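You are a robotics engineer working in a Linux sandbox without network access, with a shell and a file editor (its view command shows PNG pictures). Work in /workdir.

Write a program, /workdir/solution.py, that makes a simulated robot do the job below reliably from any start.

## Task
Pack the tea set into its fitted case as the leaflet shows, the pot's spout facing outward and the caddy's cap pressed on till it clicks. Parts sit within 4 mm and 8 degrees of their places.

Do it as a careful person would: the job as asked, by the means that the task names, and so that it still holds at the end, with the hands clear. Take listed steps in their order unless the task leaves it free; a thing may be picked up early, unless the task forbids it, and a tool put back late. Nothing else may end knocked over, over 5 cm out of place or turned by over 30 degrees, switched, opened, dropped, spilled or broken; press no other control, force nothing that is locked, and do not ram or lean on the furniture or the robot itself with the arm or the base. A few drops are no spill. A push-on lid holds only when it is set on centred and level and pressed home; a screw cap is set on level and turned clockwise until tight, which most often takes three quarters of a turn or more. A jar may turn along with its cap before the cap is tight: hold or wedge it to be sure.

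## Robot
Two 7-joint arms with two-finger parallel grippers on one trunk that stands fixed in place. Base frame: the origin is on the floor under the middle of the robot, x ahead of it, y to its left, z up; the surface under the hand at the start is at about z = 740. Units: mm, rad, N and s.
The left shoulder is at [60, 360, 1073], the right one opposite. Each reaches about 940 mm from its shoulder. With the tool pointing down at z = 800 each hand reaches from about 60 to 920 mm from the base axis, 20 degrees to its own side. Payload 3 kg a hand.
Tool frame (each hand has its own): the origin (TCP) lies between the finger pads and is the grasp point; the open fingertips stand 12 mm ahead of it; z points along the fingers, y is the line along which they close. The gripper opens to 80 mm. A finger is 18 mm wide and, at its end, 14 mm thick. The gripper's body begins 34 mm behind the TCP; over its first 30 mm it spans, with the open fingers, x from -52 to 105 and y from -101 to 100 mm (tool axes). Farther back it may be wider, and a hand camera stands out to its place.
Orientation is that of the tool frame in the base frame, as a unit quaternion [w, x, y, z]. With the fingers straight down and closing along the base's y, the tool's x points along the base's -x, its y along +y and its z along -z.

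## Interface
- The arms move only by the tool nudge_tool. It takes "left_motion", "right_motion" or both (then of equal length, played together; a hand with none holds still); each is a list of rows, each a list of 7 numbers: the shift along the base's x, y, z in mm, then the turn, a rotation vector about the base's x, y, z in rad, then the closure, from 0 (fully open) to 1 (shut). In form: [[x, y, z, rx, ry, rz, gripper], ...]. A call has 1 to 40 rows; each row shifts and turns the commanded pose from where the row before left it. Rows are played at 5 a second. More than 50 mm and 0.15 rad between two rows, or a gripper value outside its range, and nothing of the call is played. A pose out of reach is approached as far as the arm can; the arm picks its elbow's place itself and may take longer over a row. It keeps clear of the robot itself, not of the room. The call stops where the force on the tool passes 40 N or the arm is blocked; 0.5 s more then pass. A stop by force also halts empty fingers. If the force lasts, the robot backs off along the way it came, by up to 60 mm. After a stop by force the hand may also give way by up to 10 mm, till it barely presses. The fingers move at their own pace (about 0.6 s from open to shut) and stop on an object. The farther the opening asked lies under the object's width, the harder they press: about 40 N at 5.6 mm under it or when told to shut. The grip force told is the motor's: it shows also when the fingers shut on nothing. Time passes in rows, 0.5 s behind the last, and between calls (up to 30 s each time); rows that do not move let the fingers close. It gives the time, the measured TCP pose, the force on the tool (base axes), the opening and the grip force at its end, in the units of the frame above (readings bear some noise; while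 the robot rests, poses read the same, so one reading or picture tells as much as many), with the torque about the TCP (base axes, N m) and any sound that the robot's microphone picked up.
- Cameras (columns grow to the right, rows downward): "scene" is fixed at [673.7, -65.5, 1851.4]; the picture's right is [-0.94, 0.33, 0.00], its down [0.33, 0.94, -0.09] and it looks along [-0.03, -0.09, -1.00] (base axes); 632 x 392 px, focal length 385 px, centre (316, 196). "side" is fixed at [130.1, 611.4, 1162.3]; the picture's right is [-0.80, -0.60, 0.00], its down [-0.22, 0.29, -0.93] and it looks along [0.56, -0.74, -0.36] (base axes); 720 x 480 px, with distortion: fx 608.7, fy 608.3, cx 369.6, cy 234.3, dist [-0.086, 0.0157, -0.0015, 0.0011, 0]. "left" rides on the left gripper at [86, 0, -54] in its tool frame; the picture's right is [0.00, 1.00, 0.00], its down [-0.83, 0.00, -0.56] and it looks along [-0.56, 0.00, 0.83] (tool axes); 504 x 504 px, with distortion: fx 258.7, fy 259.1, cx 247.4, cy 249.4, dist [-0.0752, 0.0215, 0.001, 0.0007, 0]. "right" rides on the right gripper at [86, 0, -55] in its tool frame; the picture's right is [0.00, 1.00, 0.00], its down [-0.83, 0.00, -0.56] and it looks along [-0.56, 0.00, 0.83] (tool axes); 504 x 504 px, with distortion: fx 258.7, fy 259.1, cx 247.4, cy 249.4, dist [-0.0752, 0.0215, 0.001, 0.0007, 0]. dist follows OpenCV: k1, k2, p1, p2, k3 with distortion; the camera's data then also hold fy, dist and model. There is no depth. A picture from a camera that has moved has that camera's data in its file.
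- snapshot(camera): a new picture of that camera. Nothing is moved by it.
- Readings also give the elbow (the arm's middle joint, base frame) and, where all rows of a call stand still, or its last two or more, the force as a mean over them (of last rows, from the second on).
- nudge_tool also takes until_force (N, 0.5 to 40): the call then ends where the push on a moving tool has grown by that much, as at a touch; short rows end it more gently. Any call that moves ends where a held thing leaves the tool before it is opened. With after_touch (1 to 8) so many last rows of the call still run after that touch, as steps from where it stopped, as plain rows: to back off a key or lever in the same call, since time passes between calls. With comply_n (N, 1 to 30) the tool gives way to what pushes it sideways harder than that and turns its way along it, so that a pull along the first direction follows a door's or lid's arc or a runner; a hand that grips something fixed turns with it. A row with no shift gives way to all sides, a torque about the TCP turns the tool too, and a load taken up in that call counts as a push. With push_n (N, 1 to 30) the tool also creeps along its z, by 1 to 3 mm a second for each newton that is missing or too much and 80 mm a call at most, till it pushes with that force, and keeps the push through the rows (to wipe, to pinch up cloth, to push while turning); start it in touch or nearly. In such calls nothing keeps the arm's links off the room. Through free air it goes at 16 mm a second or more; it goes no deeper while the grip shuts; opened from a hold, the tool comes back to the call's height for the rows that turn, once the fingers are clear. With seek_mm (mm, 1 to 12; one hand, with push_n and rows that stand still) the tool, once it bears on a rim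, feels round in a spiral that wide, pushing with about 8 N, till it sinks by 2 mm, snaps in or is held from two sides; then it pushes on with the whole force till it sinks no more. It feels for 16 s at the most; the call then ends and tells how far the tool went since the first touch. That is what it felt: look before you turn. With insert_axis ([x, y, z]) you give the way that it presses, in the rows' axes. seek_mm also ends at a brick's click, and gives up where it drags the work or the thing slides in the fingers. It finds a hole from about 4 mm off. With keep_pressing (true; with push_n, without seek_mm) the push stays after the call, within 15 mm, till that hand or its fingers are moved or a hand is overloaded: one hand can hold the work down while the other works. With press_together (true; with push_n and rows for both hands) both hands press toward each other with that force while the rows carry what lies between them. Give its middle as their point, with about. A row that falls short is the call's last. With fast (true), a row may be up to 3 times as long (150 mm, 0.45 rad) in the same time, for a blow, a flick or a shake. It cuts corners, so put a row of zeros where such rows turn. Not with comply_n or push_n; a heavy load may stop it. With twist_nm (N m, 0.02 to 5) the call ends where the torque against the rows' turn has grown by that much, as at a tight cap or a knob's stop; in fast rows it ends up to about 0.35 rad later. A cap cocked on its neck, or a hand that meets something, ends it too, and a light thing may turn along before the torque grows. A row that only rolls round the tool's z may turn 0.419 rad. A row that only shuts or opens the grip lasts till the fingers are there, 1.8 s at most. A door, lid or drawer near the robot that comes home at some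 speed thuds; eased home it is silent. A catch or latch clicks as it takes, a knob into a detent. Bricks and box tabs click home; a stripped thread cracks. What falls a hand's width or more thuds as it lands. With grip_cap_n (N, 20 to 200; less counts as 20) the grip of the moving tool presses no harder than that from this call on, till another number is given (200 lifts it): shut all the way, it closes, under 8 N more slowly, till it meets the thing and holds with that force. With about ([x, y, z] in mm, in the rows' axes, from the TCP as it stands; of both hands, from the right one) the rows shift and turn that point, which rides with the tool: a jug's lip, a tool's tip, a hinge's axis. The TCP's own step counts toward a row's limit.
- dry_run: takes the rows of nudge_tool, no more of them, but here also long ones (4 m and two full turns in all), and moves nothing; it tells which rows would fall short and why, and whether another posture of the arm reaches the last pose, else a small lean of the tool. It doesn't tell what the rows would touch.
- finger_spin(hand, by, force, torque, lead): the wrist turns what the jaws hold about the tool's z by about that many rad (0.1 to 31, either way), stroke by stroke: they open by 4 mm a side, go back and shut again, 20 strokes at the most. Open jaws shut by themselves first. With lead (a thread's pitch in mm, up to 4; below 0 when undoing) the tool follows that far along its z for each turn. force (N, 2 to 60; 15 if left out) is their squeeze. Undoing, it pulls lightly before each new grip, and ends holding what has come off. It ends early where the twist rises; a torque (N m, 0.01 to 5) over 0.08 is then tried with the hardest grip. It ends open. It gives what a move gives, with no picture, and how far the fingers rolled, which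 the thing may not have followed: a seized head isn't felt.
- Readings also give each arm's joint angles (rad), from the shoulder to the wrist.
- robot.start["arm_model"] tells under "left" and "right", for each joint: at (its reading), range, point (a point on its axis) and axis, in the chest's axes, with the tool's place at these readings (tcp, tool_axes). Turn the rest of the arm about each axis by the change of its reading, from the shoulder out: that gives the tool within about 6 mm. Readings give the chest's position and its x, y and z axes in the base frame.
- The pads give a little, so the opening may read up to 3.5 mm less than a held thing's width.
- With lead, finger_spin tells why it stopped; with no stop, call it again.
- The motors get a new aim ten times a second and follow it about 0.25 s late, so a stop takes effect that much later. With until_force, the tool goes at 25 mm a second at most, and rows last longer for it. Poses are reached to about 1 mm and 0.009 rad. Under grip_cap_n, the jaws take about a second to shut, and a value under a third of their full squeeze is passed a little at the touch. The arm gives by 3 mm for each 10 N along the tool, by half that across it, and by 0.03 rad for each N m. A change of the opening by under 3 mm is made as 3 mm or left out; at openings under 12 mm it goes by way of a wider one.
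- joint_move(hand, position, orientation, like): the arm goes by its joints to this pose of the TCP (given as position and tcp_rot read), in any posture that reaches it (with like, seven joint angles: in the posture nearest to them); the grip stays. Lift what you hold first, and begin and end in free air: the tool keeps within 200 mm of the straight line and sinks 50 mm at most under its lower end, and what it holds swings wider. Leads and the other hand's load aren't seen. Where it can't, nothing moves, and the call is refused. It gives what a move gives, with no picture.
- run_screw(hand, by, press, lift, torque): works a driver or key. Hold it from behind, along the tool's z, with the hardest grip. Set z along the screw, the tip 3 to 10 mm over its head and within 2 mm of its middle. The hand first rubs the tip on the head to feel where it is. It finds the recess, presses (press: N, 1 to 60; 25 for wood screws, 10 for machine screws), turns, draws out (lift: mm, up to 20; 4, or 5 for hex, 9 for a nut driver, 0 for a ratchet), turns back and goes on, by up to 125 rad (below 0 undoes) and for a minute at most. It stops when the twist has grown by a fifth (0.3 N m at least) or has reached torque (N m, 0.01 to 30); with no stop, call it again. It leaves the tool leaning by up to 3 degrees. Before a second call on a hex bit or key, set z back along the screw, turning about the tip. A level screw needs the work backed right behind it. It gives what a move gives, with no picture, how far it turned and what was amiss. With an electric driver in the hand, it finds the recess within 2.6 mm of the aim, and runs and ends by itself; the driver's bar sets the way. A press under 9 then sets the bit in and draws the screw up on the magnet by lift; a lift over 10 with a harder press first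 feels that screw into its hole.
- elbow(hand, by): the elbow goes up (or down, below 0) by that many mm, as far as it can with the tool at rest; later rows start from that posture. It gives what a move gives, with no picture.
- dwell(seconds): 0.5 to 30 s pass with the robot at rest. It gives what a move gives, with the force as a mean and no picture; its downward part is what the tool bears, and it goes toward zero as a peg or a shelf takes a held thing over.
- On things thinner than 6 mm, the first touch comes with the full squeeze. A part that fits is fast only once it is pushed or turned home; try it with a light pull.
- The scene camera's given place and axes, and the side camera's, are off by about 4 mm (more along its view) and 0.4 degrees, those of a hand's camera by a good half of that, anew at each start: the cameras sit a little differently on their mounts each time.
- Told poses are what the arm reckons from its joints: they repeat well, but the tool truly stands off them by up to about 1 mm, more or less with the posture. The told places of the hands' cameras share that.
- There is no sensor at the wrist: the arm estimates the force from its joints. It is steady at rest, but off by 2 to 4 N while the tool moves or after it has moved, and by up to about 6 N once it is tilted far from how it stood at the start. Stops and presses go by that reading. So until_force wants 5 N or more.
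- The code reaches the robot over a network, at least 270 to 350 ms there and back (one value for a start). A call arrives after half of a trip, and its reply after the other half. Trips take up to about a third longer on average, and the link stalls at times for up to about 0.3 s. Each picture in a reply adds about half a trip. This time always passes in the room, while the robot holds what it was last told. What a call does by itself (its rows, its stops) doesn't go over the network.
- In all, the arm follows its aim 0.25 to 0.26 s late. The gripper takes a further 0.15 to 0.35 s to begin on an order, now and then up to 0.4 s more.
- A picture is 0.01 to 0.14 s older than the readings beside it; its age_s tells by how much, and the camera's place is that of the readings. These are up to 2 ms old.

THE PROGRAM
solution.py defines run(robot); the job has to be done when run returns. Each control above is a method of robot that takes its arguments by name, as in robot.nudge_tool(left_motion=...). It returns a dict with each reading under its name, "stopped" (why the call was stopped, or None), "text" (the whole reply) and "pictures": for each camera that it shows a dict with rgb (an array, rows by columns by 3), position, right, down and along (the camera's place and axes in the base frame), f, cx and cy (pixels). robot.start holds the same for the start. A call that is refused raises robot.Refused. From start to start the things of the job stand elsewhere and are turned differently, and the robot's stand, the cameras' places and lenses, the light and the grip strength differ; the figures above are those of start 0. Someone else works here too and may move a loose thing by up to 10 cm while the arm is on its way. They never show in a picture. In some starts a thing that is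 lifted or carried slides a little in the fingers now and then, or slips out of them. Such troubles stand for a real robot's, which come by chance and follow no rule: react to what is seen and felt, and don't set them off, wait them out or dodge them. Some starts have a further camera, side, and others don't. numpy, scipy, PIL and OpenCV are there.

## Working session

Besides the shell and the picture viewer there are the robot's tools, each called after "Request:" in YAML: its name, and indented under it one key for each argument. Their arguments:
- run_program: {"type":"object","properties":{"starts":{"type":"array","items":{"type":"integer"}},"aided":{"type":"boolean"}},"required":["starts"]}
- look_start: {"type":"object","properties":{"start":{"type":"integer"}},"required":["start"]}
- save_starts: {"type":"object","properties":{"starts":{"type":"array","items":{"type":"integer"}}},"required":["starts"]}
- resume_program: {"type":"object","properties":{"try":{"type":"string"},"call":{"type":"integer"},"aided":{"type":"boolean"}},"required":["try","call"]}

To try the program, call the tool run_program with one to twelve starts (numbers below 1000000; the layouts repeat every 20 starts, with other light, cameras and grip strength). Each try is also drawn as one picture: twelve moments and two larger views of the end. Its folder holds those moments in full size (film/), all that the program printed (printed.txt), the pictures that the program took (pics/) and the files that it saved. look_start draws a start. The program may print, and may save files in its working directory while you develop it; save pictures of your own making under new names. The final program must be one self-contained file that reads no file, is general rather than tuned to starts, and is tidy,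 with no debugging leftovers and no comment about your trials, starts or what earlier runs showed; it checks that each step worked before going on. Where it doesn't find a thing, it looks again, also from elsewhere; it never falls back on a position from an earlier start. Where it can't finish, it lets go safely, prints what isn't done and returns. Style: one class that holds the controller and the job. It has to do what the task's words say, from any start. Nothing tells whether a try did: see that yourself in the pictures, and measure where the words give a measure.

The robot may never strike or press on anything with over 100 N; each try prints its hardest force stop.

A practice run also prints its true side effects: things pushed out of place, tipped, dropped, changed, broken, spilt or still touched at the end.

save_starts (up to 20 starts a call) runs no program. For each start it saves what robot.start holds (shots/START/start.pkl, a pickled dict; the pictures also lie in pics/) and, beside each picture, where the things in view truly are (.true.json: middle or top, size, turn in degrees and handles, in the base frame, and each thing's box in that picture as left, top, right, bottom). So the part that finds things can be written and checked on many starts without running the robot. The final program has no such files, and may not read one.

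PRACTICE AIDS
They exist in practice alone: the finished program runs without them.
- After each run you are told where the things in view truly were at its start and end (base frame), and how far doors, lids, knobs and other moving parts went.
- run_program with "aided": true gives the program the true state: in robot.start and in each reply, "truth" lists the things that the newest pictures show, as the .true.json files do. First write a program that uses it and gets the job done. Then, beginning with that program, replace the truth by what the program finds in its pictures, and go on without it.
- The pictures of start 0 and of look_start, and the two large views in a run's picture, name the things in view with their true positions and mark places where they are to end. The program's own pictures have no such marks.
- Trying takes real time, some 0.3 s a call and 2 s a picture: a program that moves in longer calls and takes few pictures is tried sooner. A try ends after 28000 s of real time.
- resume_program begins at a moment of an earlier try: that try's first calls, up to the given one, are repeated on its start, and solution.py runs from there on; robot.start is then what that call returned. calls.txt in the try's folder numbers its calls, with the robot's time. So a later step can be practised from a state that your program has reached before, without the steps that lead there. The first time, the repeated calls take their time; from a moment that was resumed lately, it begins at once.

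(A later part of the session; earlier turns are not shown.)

View /workdir/view/scene0.jpg

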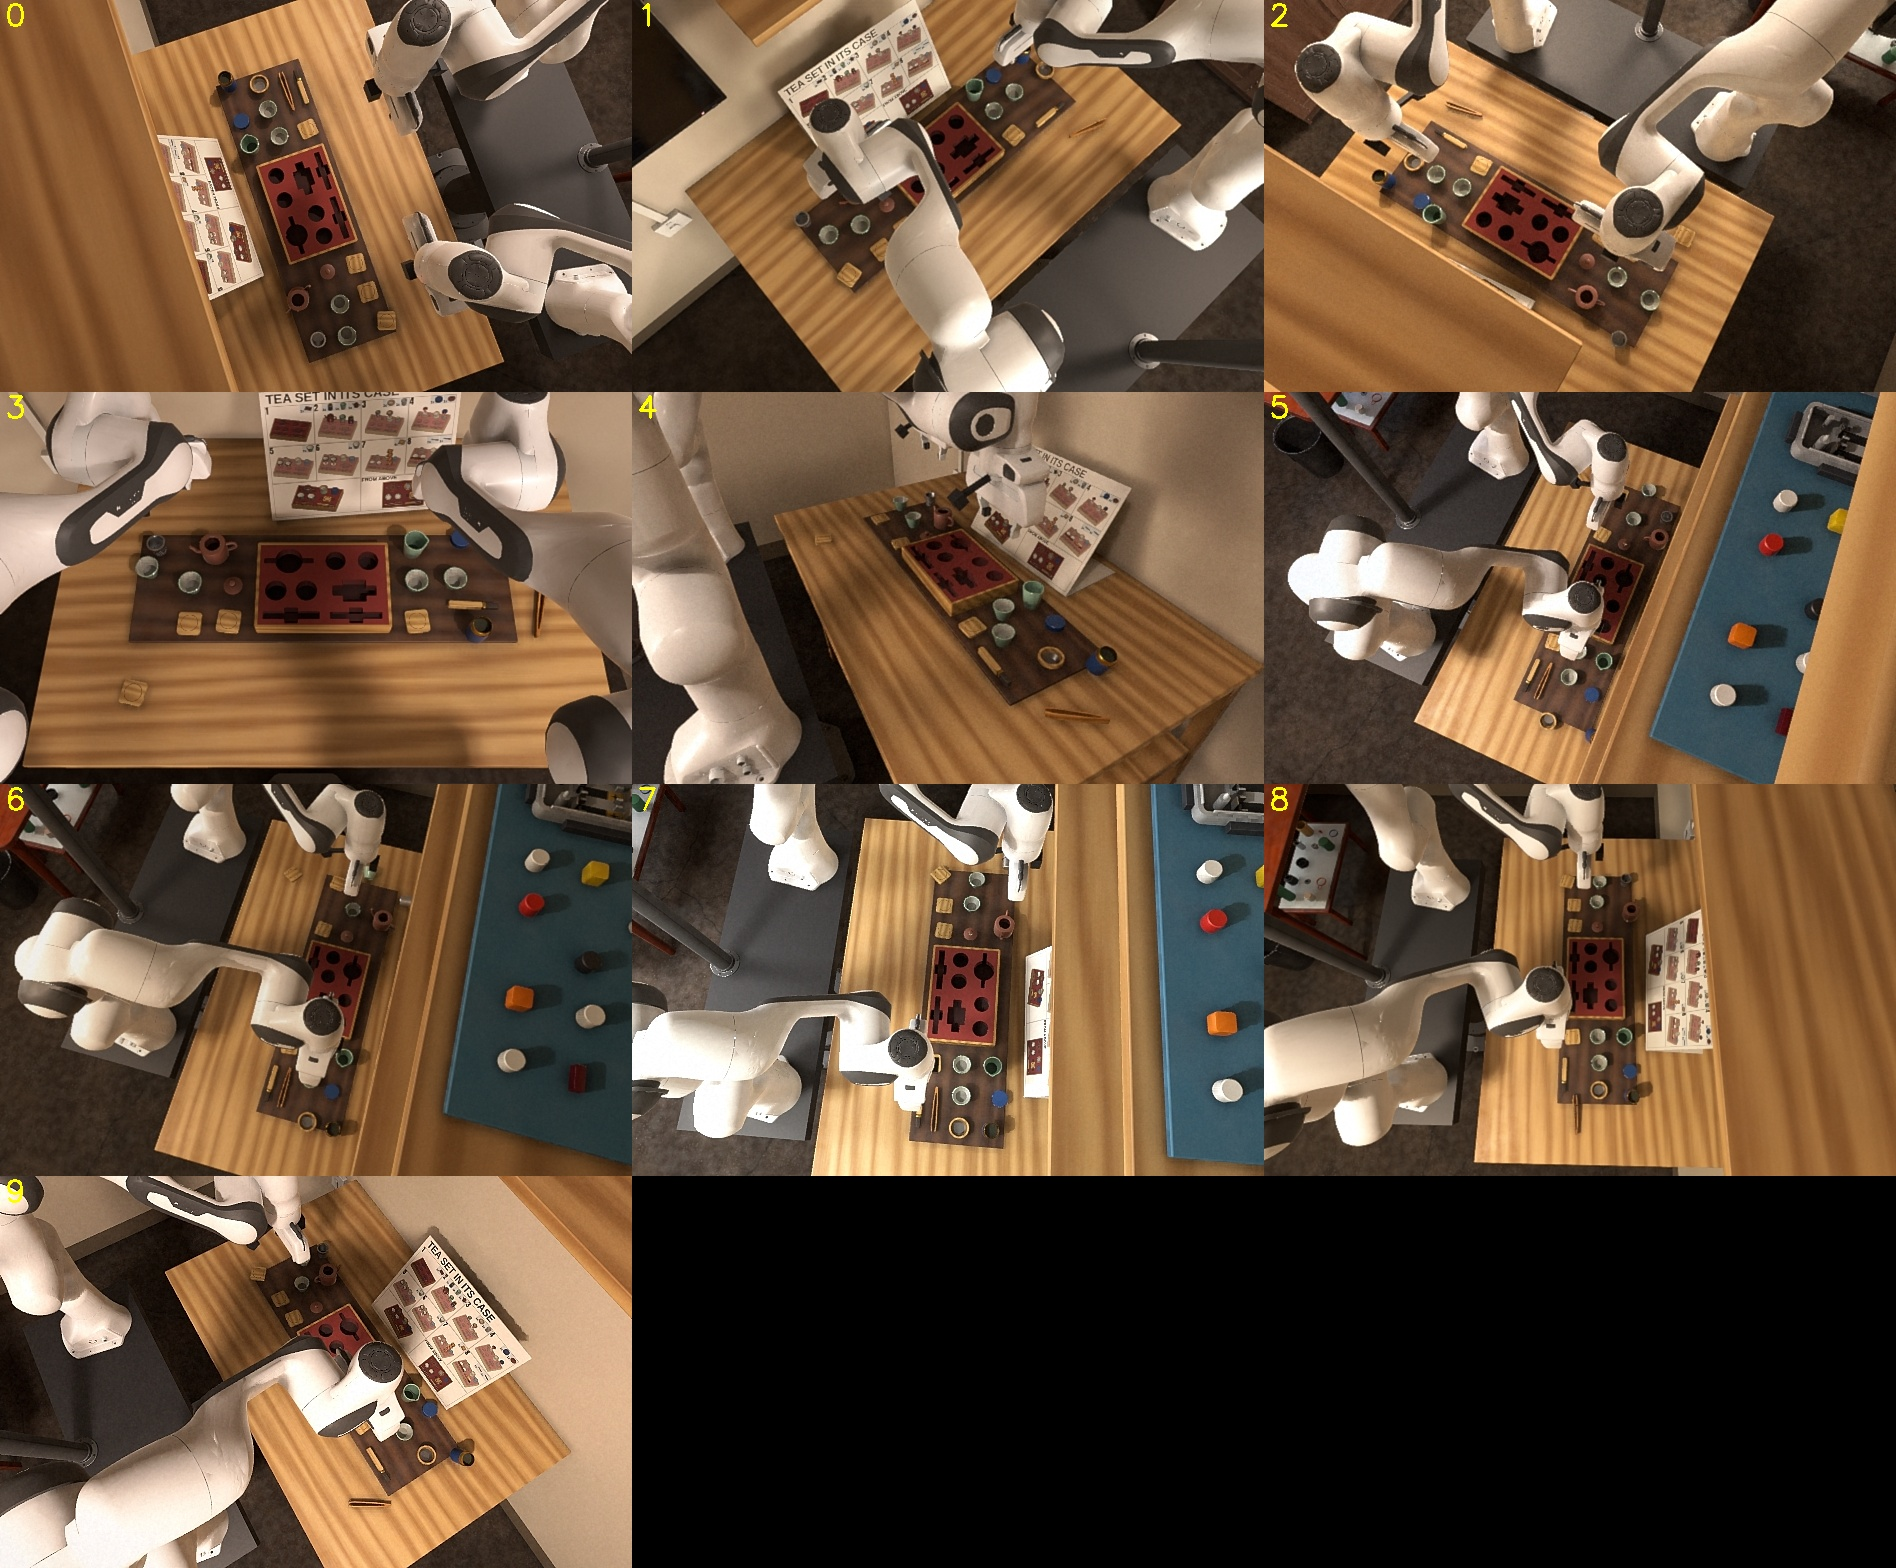

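View /workdir/view/side0.jpg

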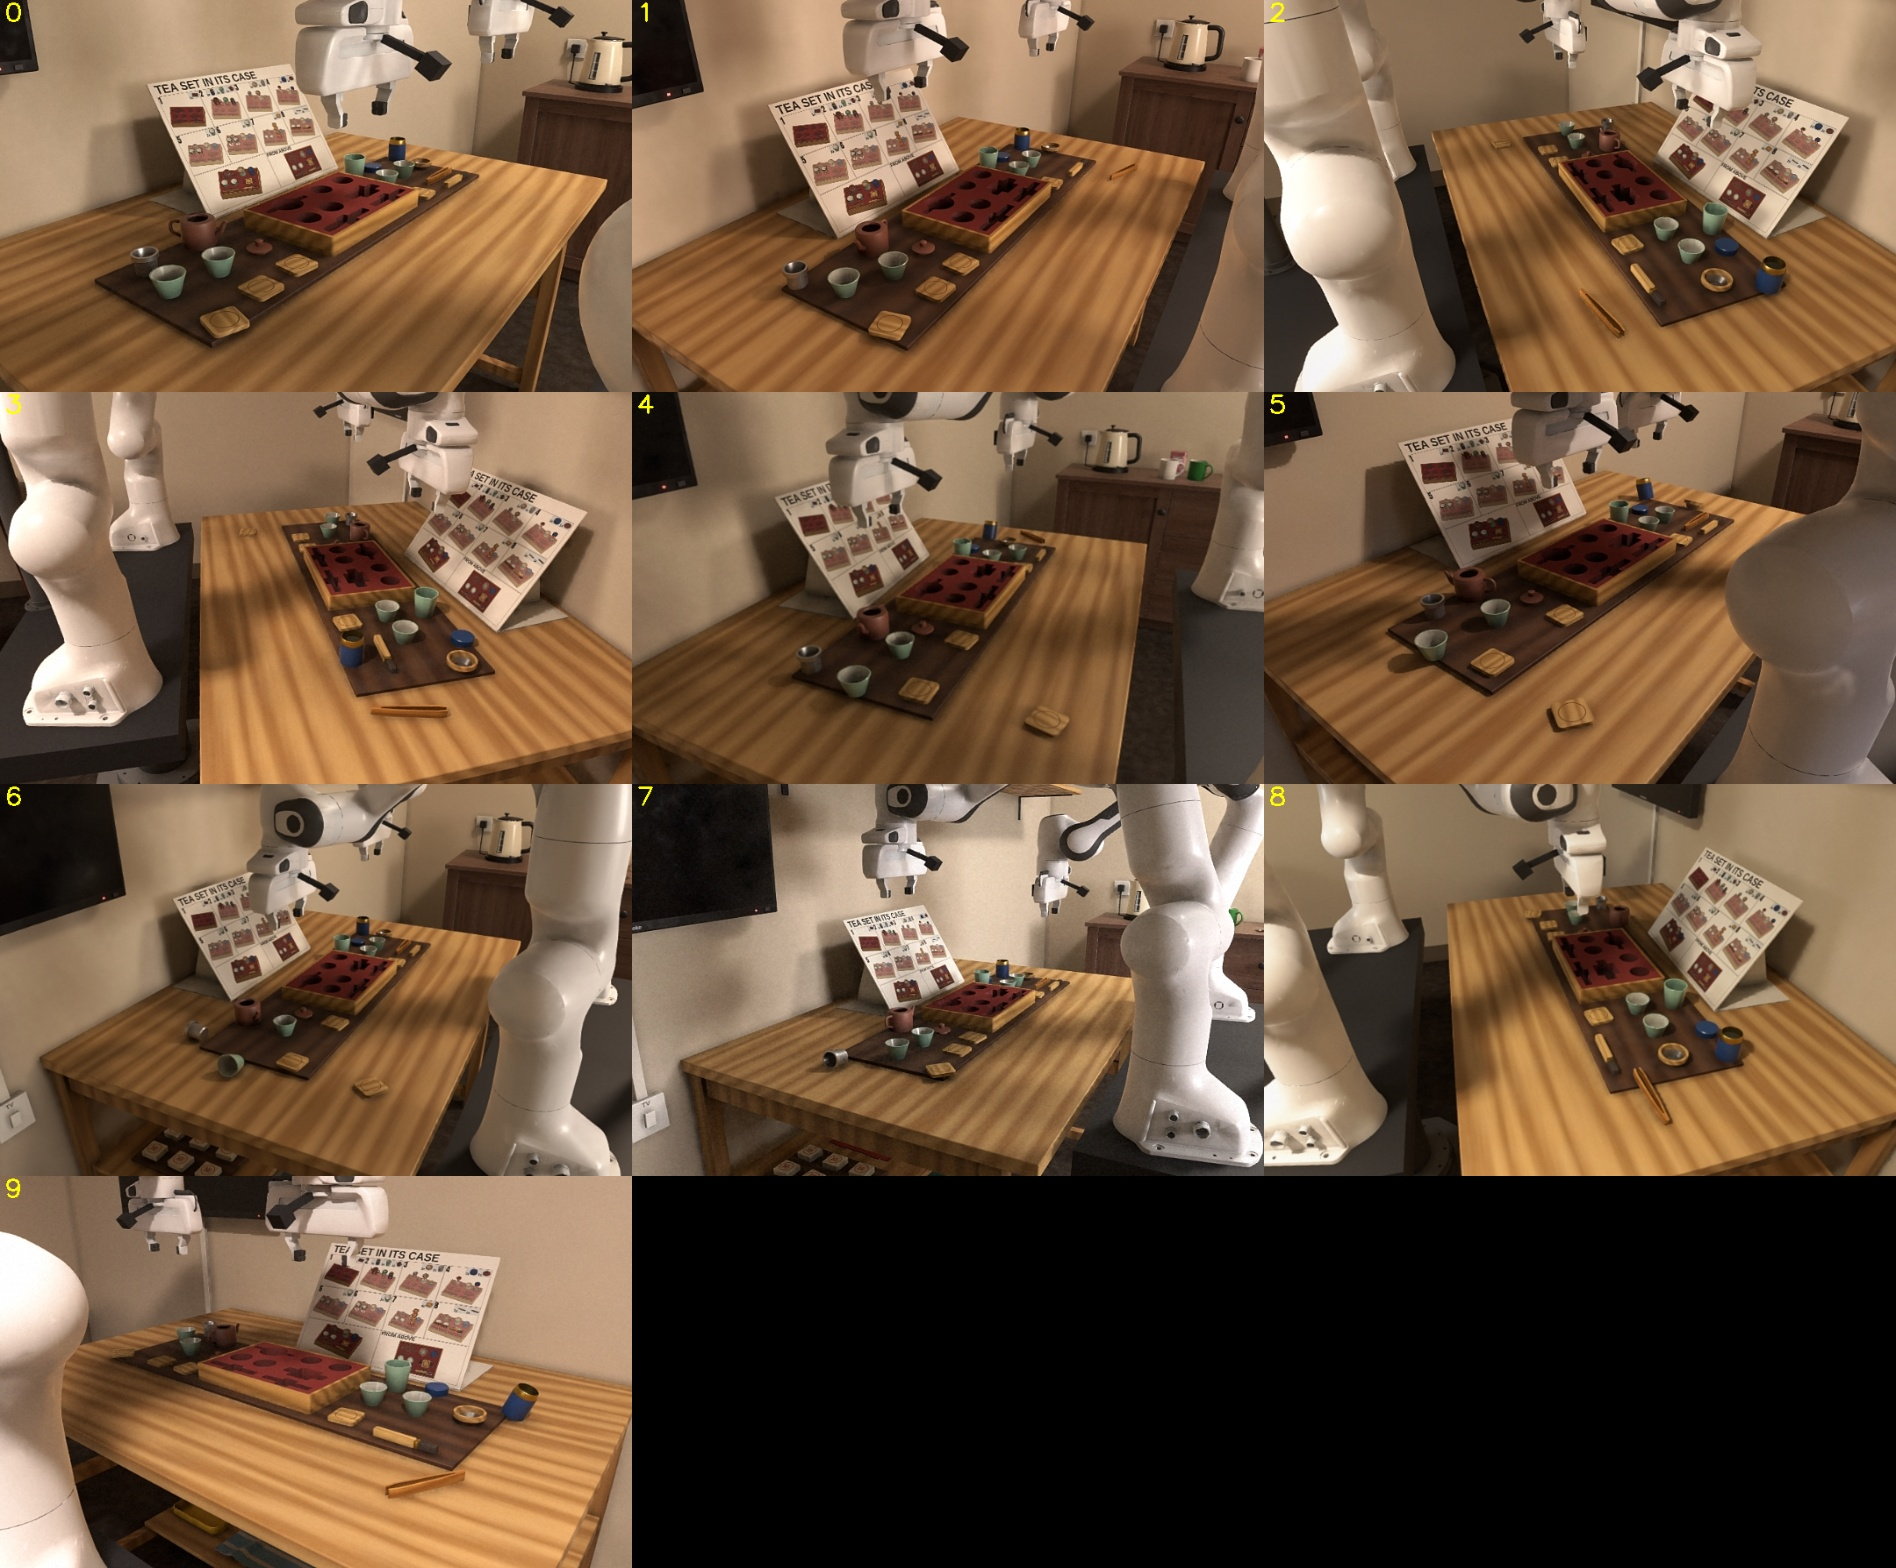

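View /workdir/view/right0.jpg

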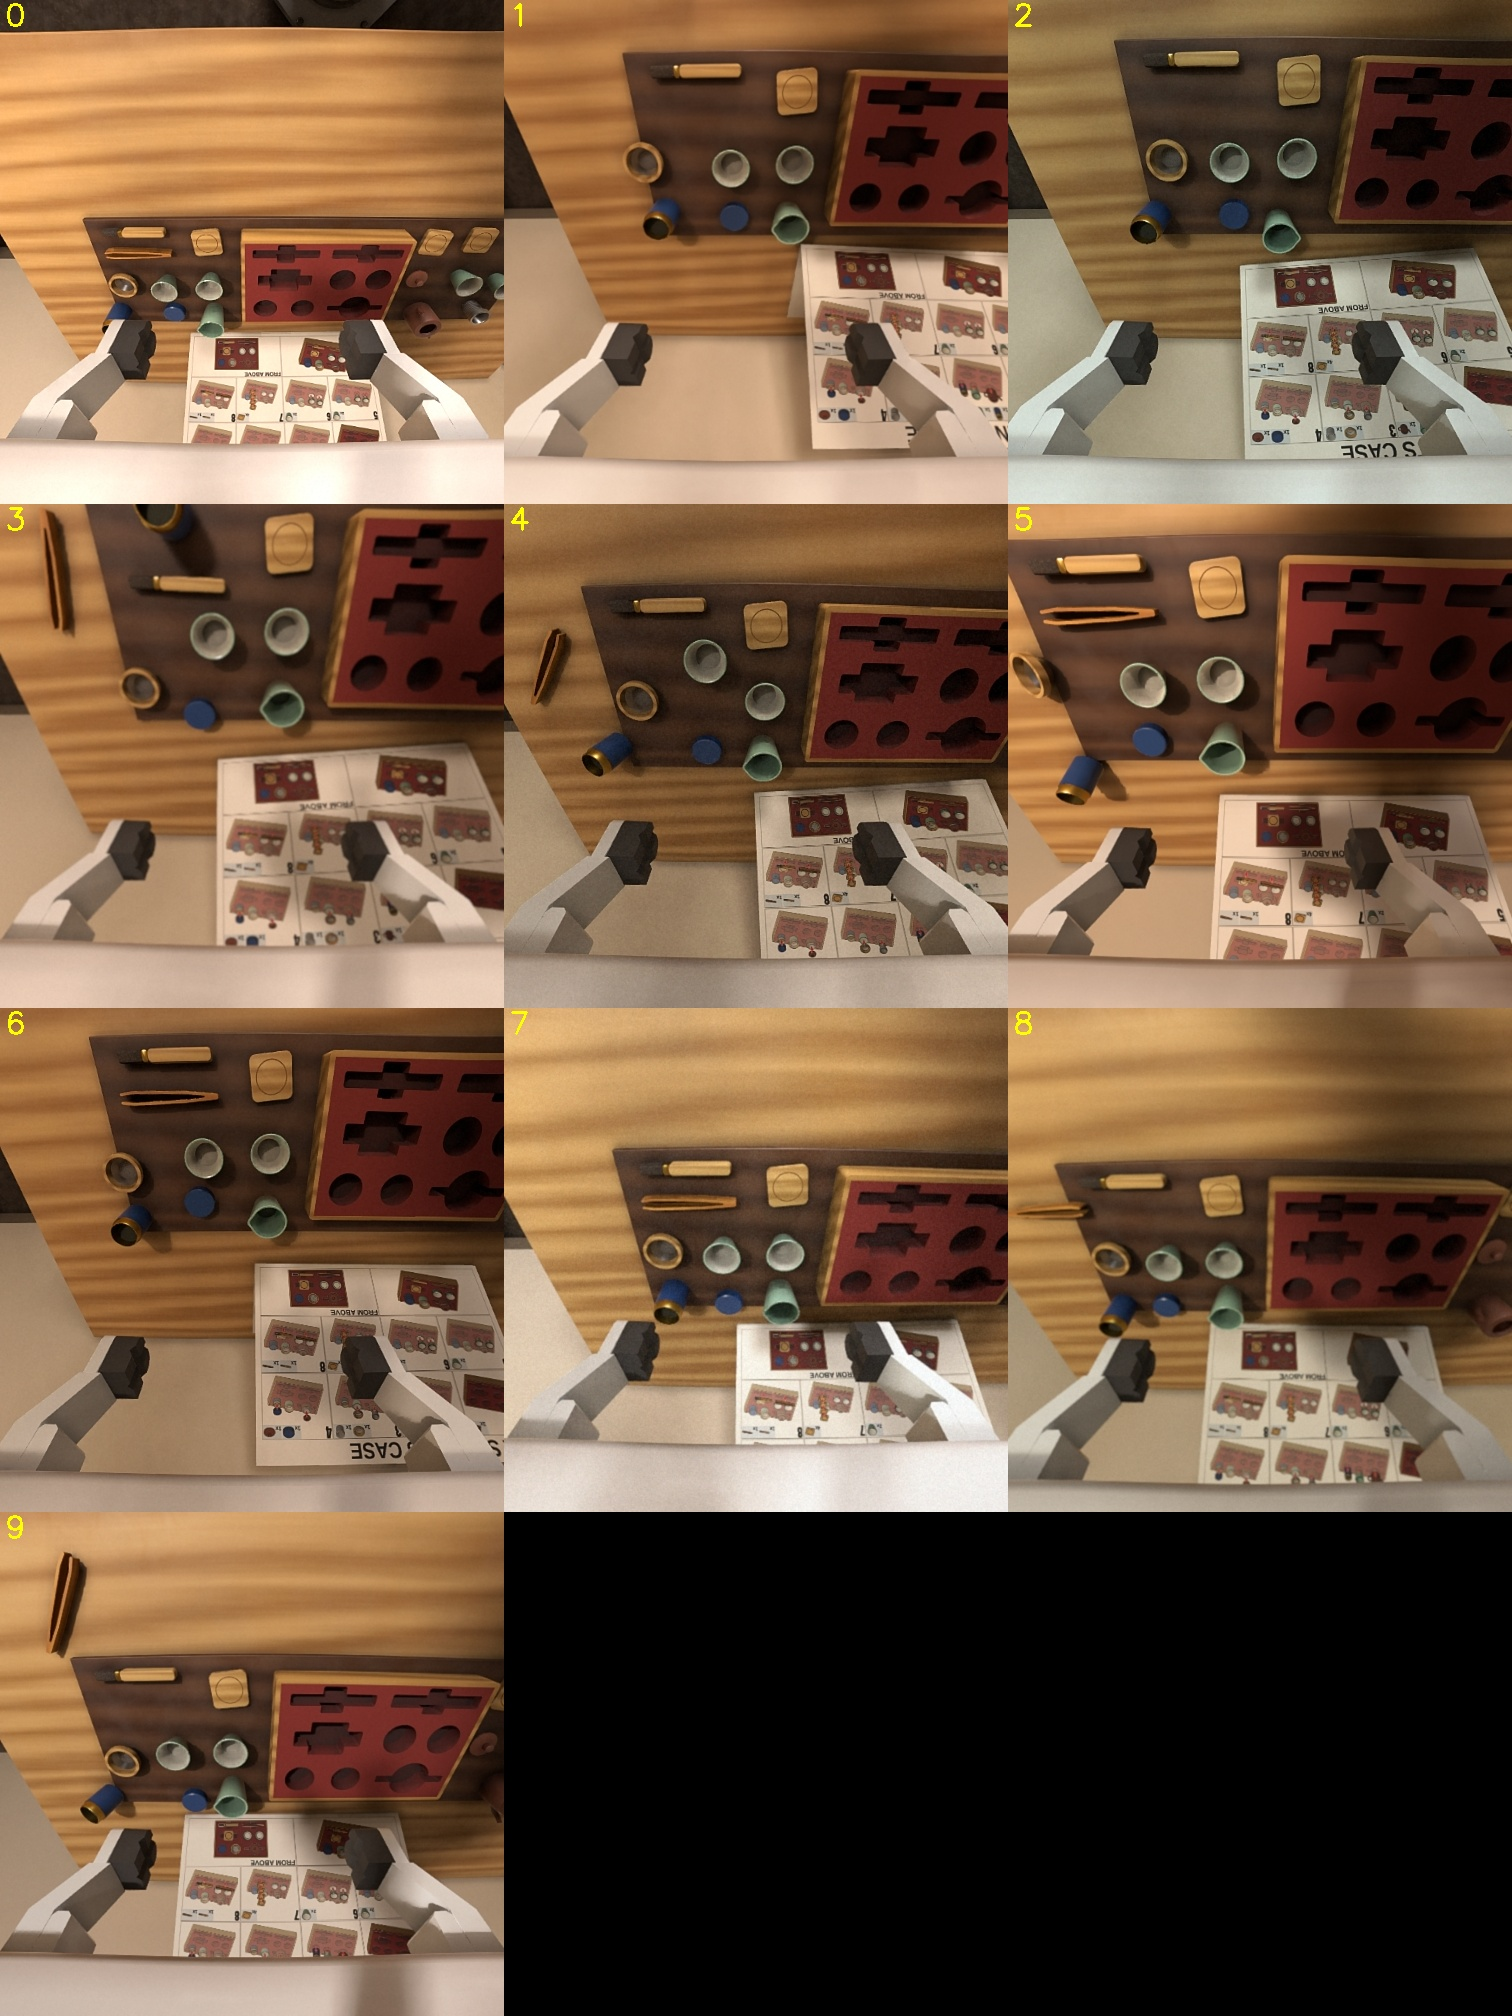

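```bash
cd /workdir; cat > dev/m2.py <<'E'
import pickle, json, numpy as np, cv2
for i in range(20):
    s=pickle.load(open(f'shots/{i}/start.pkl','rb'))
    T={}
    for c in s['pictures']:
        for t in json.load(open(f'shots/{i}/pics/000_{c}.true.json'))['things']:
            T[(t['name'],tuple(t['centre']))]=t
    lid=[t for t in T.values() if 'lid' in t['name']][0]['centre']
    c=np.array([lid[0]-3,lid[1]-200,0])
    print(i,c[:2],'; '.join(f"{t['name'].split()[-1]} {(np.array(t['centre'])-c).astype(int)} yaw{t['yaw']} tilt{t['tilt']} {t['foot_top_z']} {[ (k,v) for k,v in t.items() if k not in ('name','centre','size','yaw','tilt','foot_top_z','box')]}" for t in T.values() if t['tilt']!=0))
E
python3 dev/m2.py
```

```text
0 [ 675. -150.] 
1 [575.  50.] 
2 [575.   0.] 
3 [575. -50.] 
4 [ 625. -100.] caddy [  91 -438  775] yaw-72.0 tilt18 [738.0, 812.0] []
5 [575.   0.] sieve [   1 -432  756] yaw-51.0 tilt23 [731.0, 781.0] []; caddy [ 152 -423  775] yaw134.0 tilt19 [737.0, 813.0] []
6 [ 575. -100.] infuser [168 382 759] yaw-123.0 tilt82 [732.0, 785.0] []; cup [ 23 455 759] yaw169.0 tilt74 [720.0, 797.0] []
7 [575. -50.] infuser [107 455 759] yaw10.0 tilt82 [728.0, 789.0] []
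8 [625.   0.] tongs [ -64 -451  753] yaw94.0 tilt6 [740.0, 767.0] []
9 [ 675. -150.] caddy [ 115 -437  775] yaw-30.0 tilt19 [737.0, 813.0] []
10 [575.  50.] infuser [171 392 759] yaw88.0 tilt82 [731.0, 787.0] []; saucer [-147  384  749] yaw71.0 tilt10 [739.0, 759.0] []
11 [575. -50.] 
12 [ 625. -100.] 
13 [ 575. -100.] infuser [169 341 759] yaw54.0 tilt82 [732.0, 785.0] []
14 [ 575. -100.] cup [-29 455 759] yaw1.0 tilt74 [726.0, 792.0] []
15 [675. -50.] tongs [-129 -418  756] yaw-3.0 tilt8 [740.0, 772.0] []
16 [625.   0.] 
17 [575.   0.] saucer [-149  391  749] yaw22.0 tilt10 [739.0, 758.0] []
18 [675. -50.] infuser [ 87 455 759] yaw-178.0 tilt82 [732.0, 785.0] []
19 [ 625. -100.] saucer [-146  370  749] yaw21.0 tilt11 [739.0, 759.0] []
```

View /workdir/view/side1.jpg

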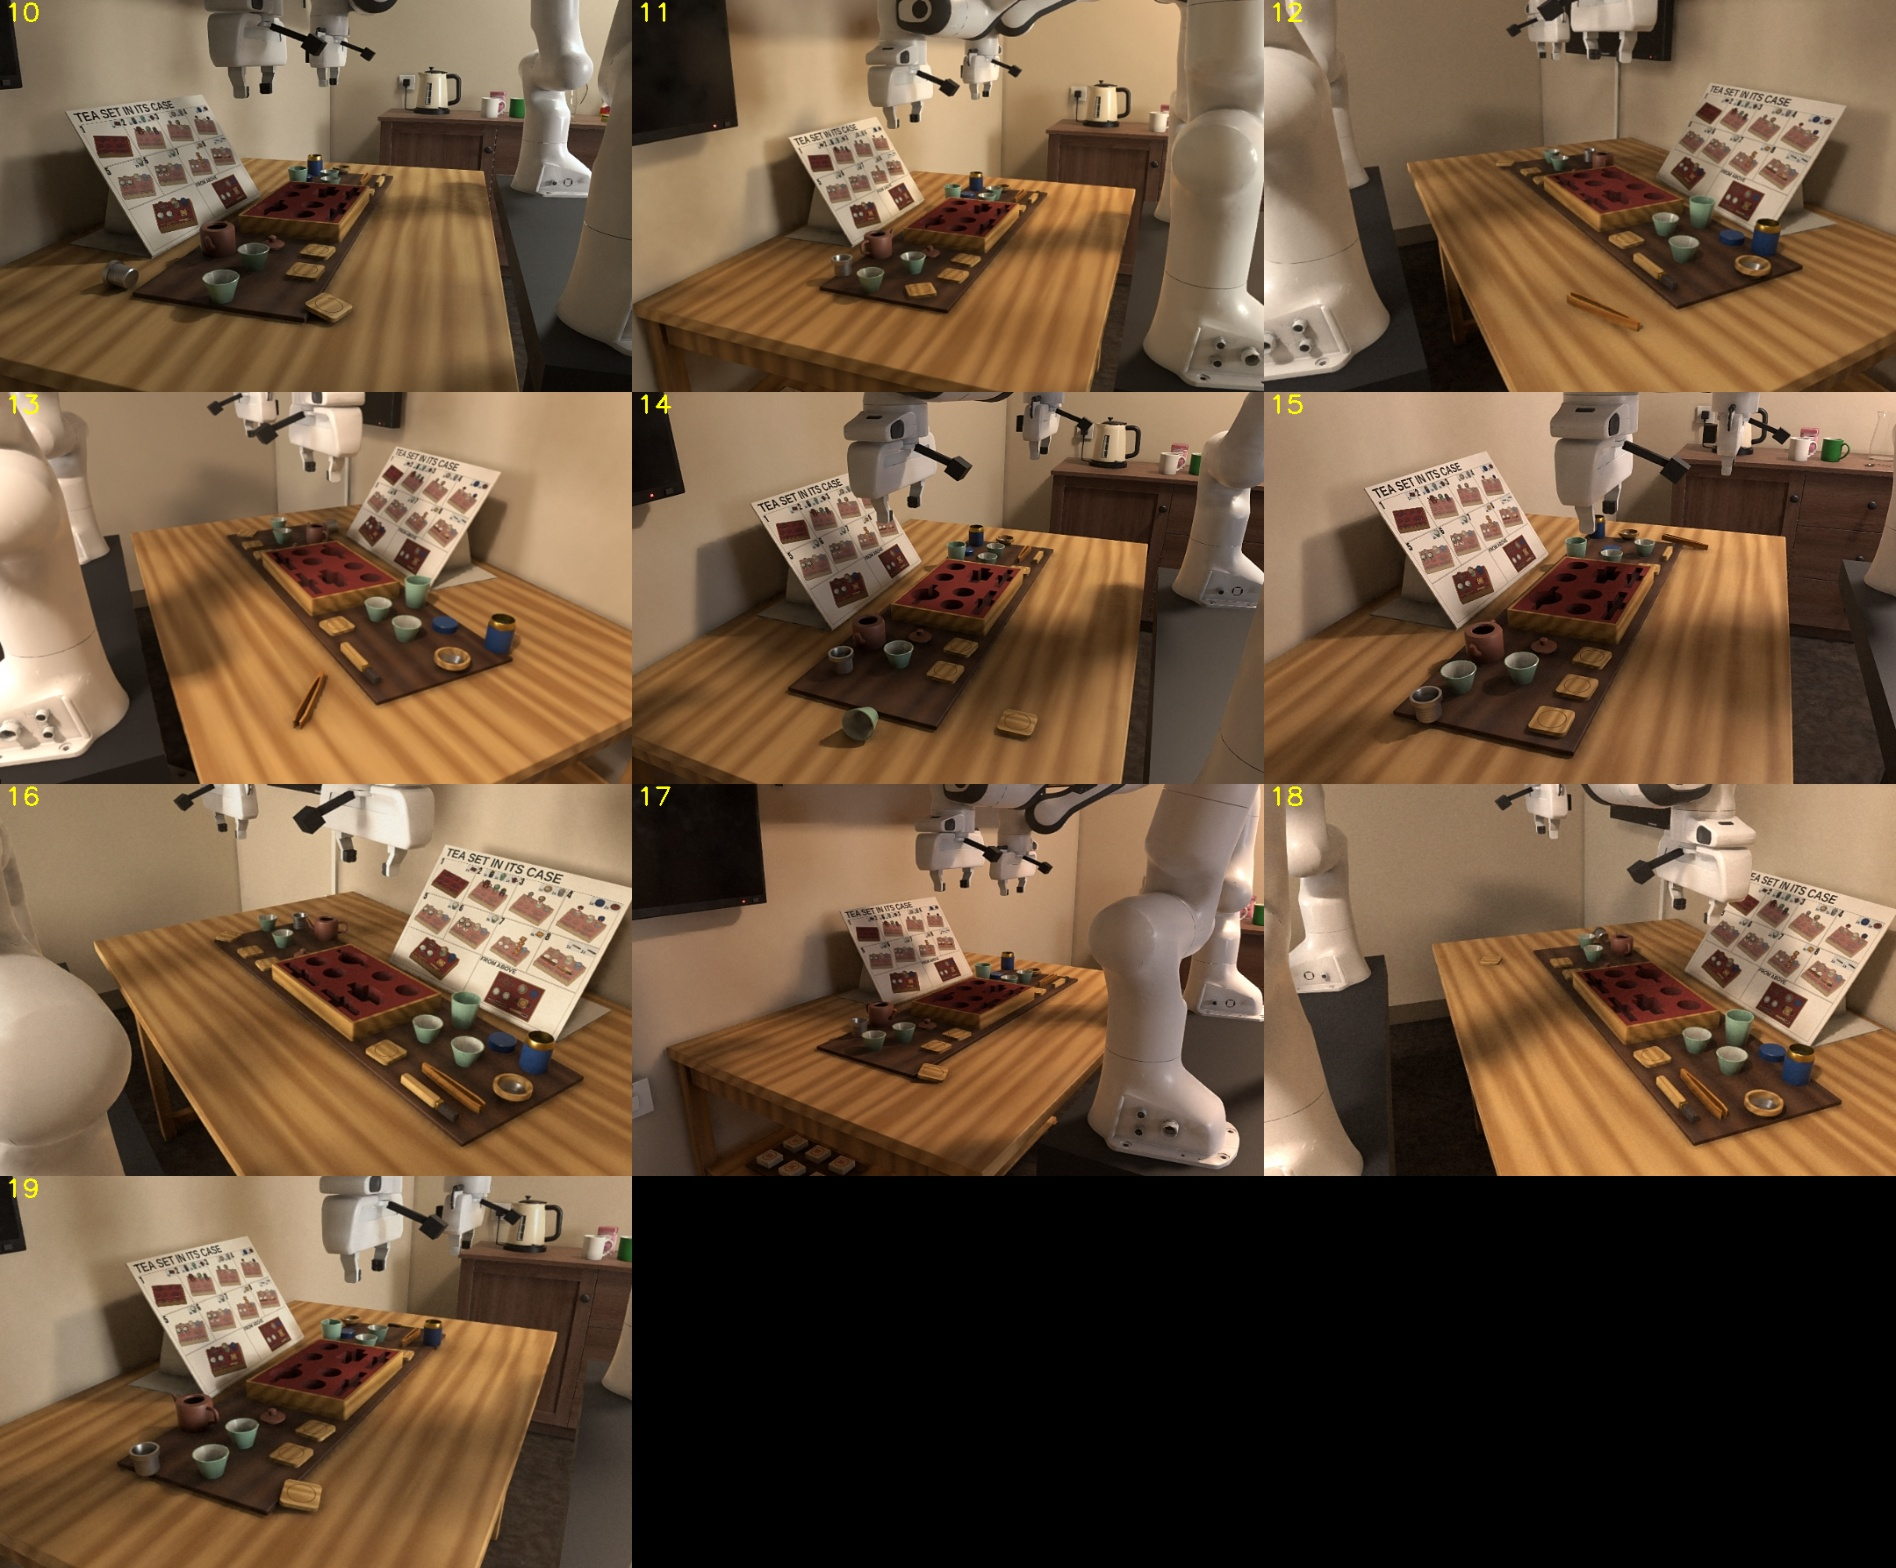

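View /workdir/view/left0.jpg

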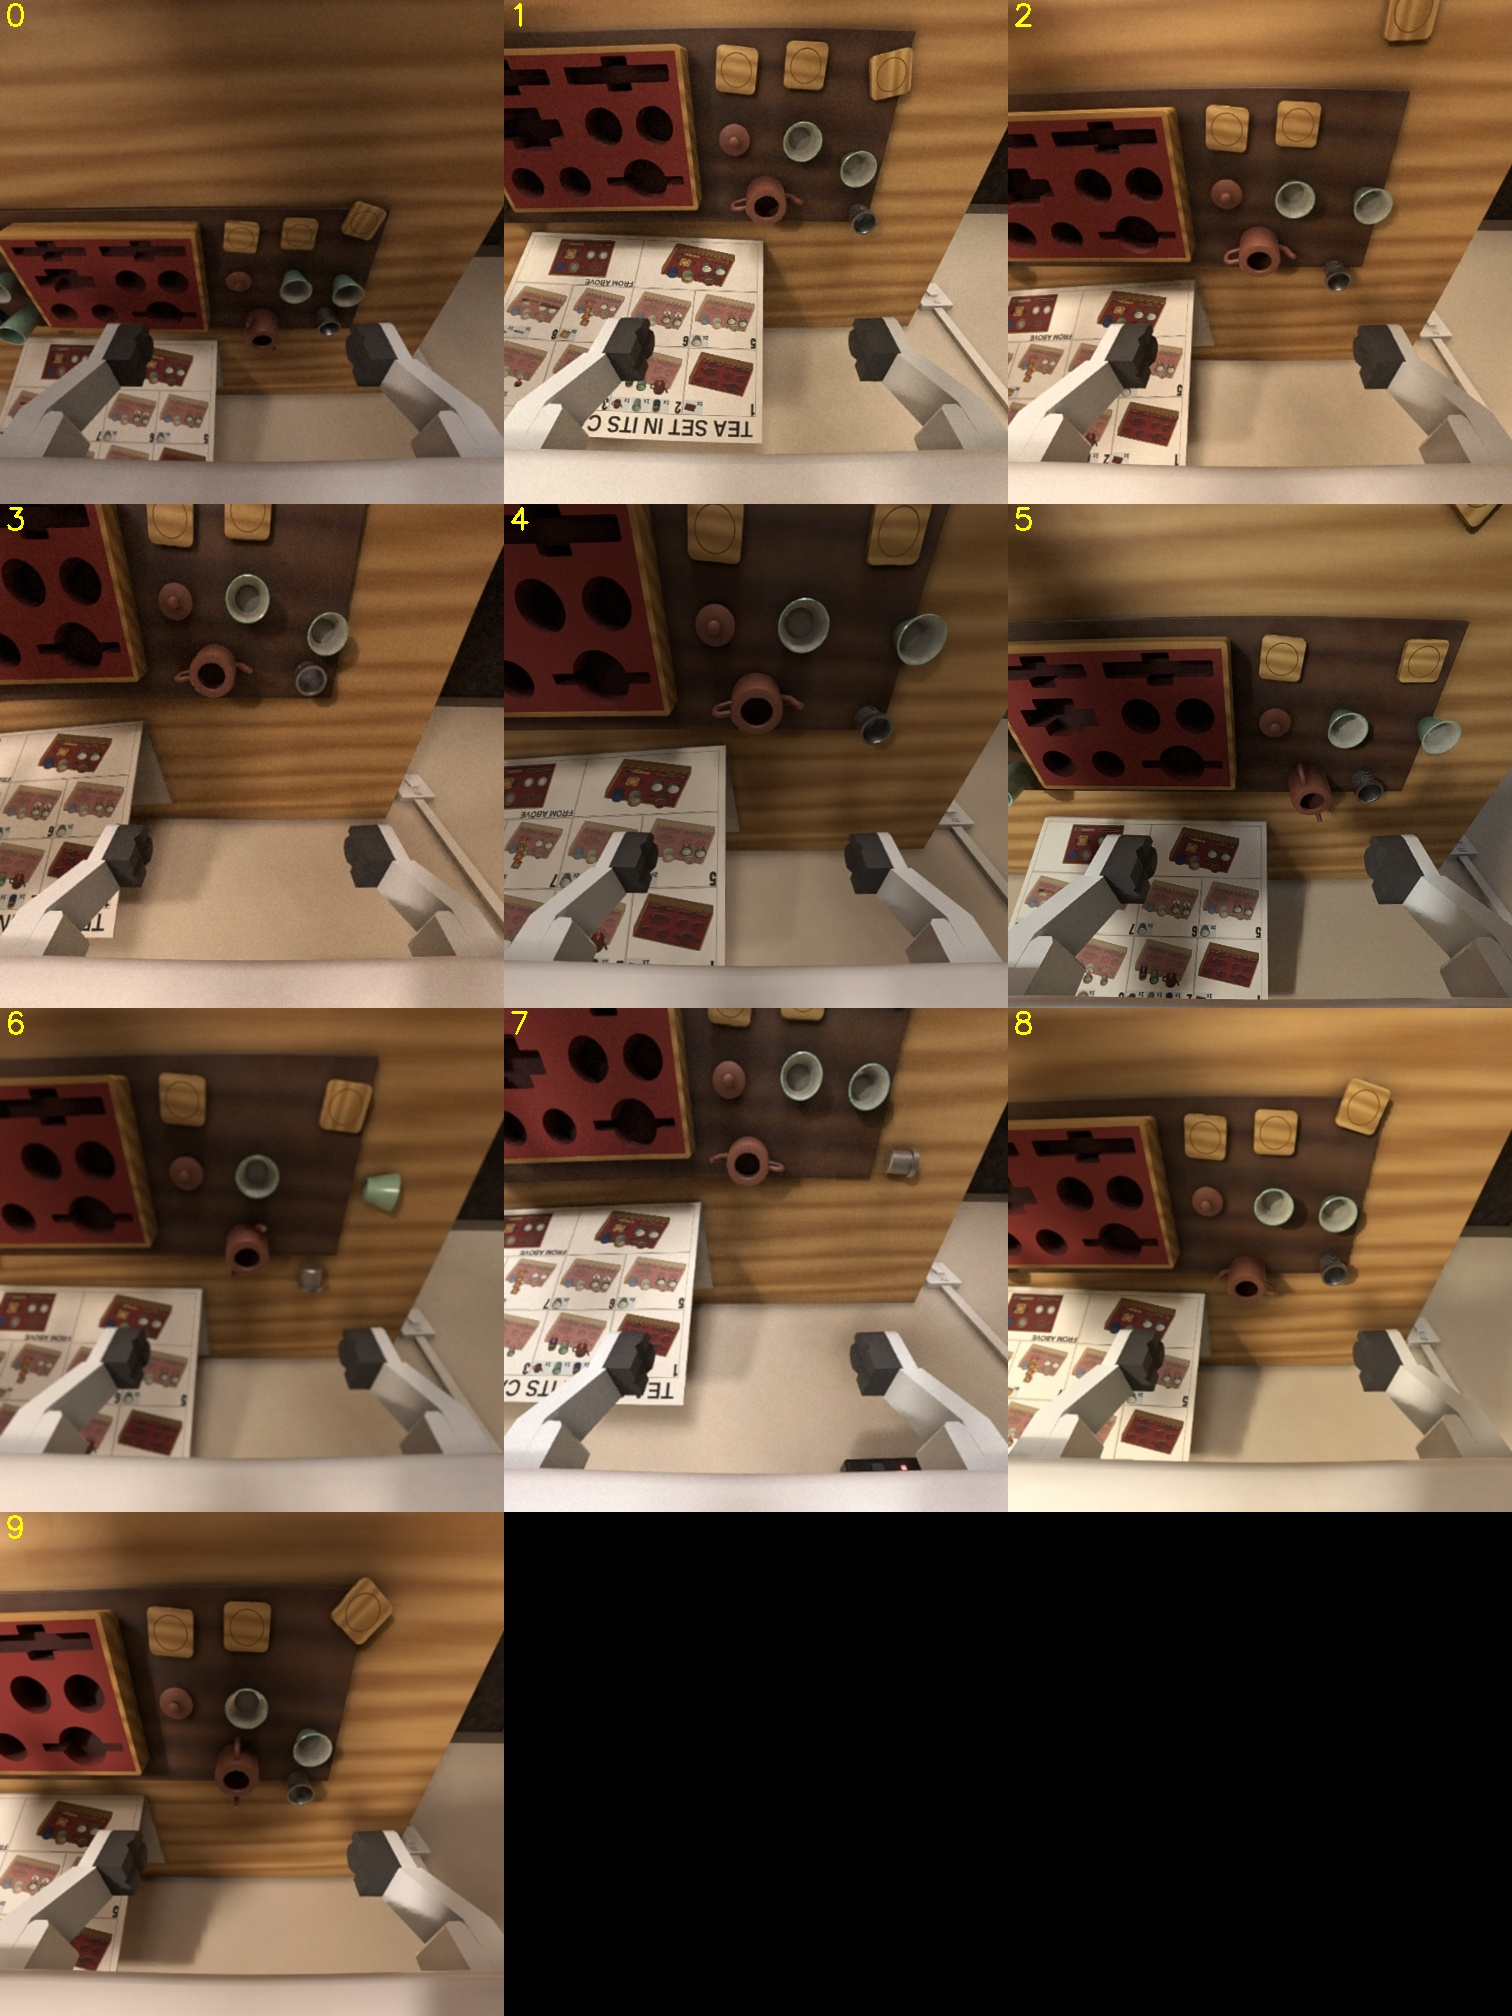

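```bash
cd /workdir; cat > dev/base.py <<'E'
import numpy as np, cv2, pickle, time
from scipy.spatial.transform import Rotation as Rot
DOWN=np.diag([-1.,1.,-1.])
def rz(a): return Rot.from_euler('z',a,degrees=True).as_matrix()
def ry(a): return Rot.from_euler('y',a,degrees=True).as_matrix()
def rx(a): return Rot.from_euler('x',a,degrees=True).as_matrix()
class B:
    def __init__(s,robot):
        s.r=robot; s.last=robot.start; s.grip={'left':0.,'right':0.}; s.n=0; s.log=[]
    def pose(s,h):
        q=s.last[h+'_tcp_rot']
        return np.array(s.last[h+'_position'],float),Rot.from_quat([q[1],q[2],q[3],q[0]]).as_matrix()
    def rows(s,h,p,R,step=45,g=None):
        p0,R0=s.pose(h)
        if R is None: R=R0
        d=np.array(p,float)-p0; w=Rot.from_matrix(R@R0.T).as_rotvec()
        n=int(max(1,np.ceil(np.linalg.norm(d)/step),np.ceil(np.linalg.norm(w)/0.14)))
        if g is not None: s.grip[h]=g
        return [[*map(float,d/n),*map(float,w/n),s.grip[h]]]*n
    def go(s,h,p,R=None,step=45,g=None,**k):
        rows=s.rows(h,p,R,step,g)
        t=time.time()
        s.last=s.r.nudge_tool(**{h+'_motion':rows},**k)
        print('go',h,np.round(p,1),'->',s.last[h+'_position'],s.last['stopped'],s.last[h+'_wrist_force'],list(s.last.get('pictures',{})),s.last['time_s'],round(time.time()-t,2))
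        return s.last
    def snap(s,c,tag=''):
        r=s.r.snapshot(camera=c)
        p=r['pictures'][c]
        s.log.append(dict(tag=tag,cam=c,pic=p,read={k:v for k,v in s.last.items() if k not in('pictures',)},snap={k:v for k,v in r.items() if k!='pictures'}))
        return p
    def aim(s,h,target,dist,tilt,yaw=0):
        """camera looks at target from dist; tilt = angle of the view from straight down"""
        R=rz(yaw)@ry(-(tilt-34.2))@DOWN
        al=R@np.array([-0.5625,0,0.8268])
        cam=np.array(target,float)-al*dist
        return s.go(h,cam-R@np.array([86,0,-55.]),R)
    def save(s):
        pickle.dump(s.log,open('log.pkl','wb'))
E
cat dev/base.py > solution.py; cat >> solution.py <<'E'
def run(robot):
    b=B(robot)
    print(dir(robot))
    print(robot.start.get('truth'))
    try:
        b.go('left',[450,350,1100])
        print(b.last['text'])
        b.aim('right',[800,-50,860],330,60); b.snap('right','leaf')
        print(b.log[-1]['snap'])
        b.aim('right',[800,-50,860],230,60); b.snap('right','leaf')
        b.aim('right',[575,-50,780],260,0); b.snap('right','case')
        b.aim('right',[585,-340,760],260,0); b.snap('right','R')
        b.go('right',[450,-350,1100],DOWN)
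        b.aim('left',[585,240,760],260,0); b.snap('left','L')
    finally:
        b.save()
E
```

```text
(no output)
```

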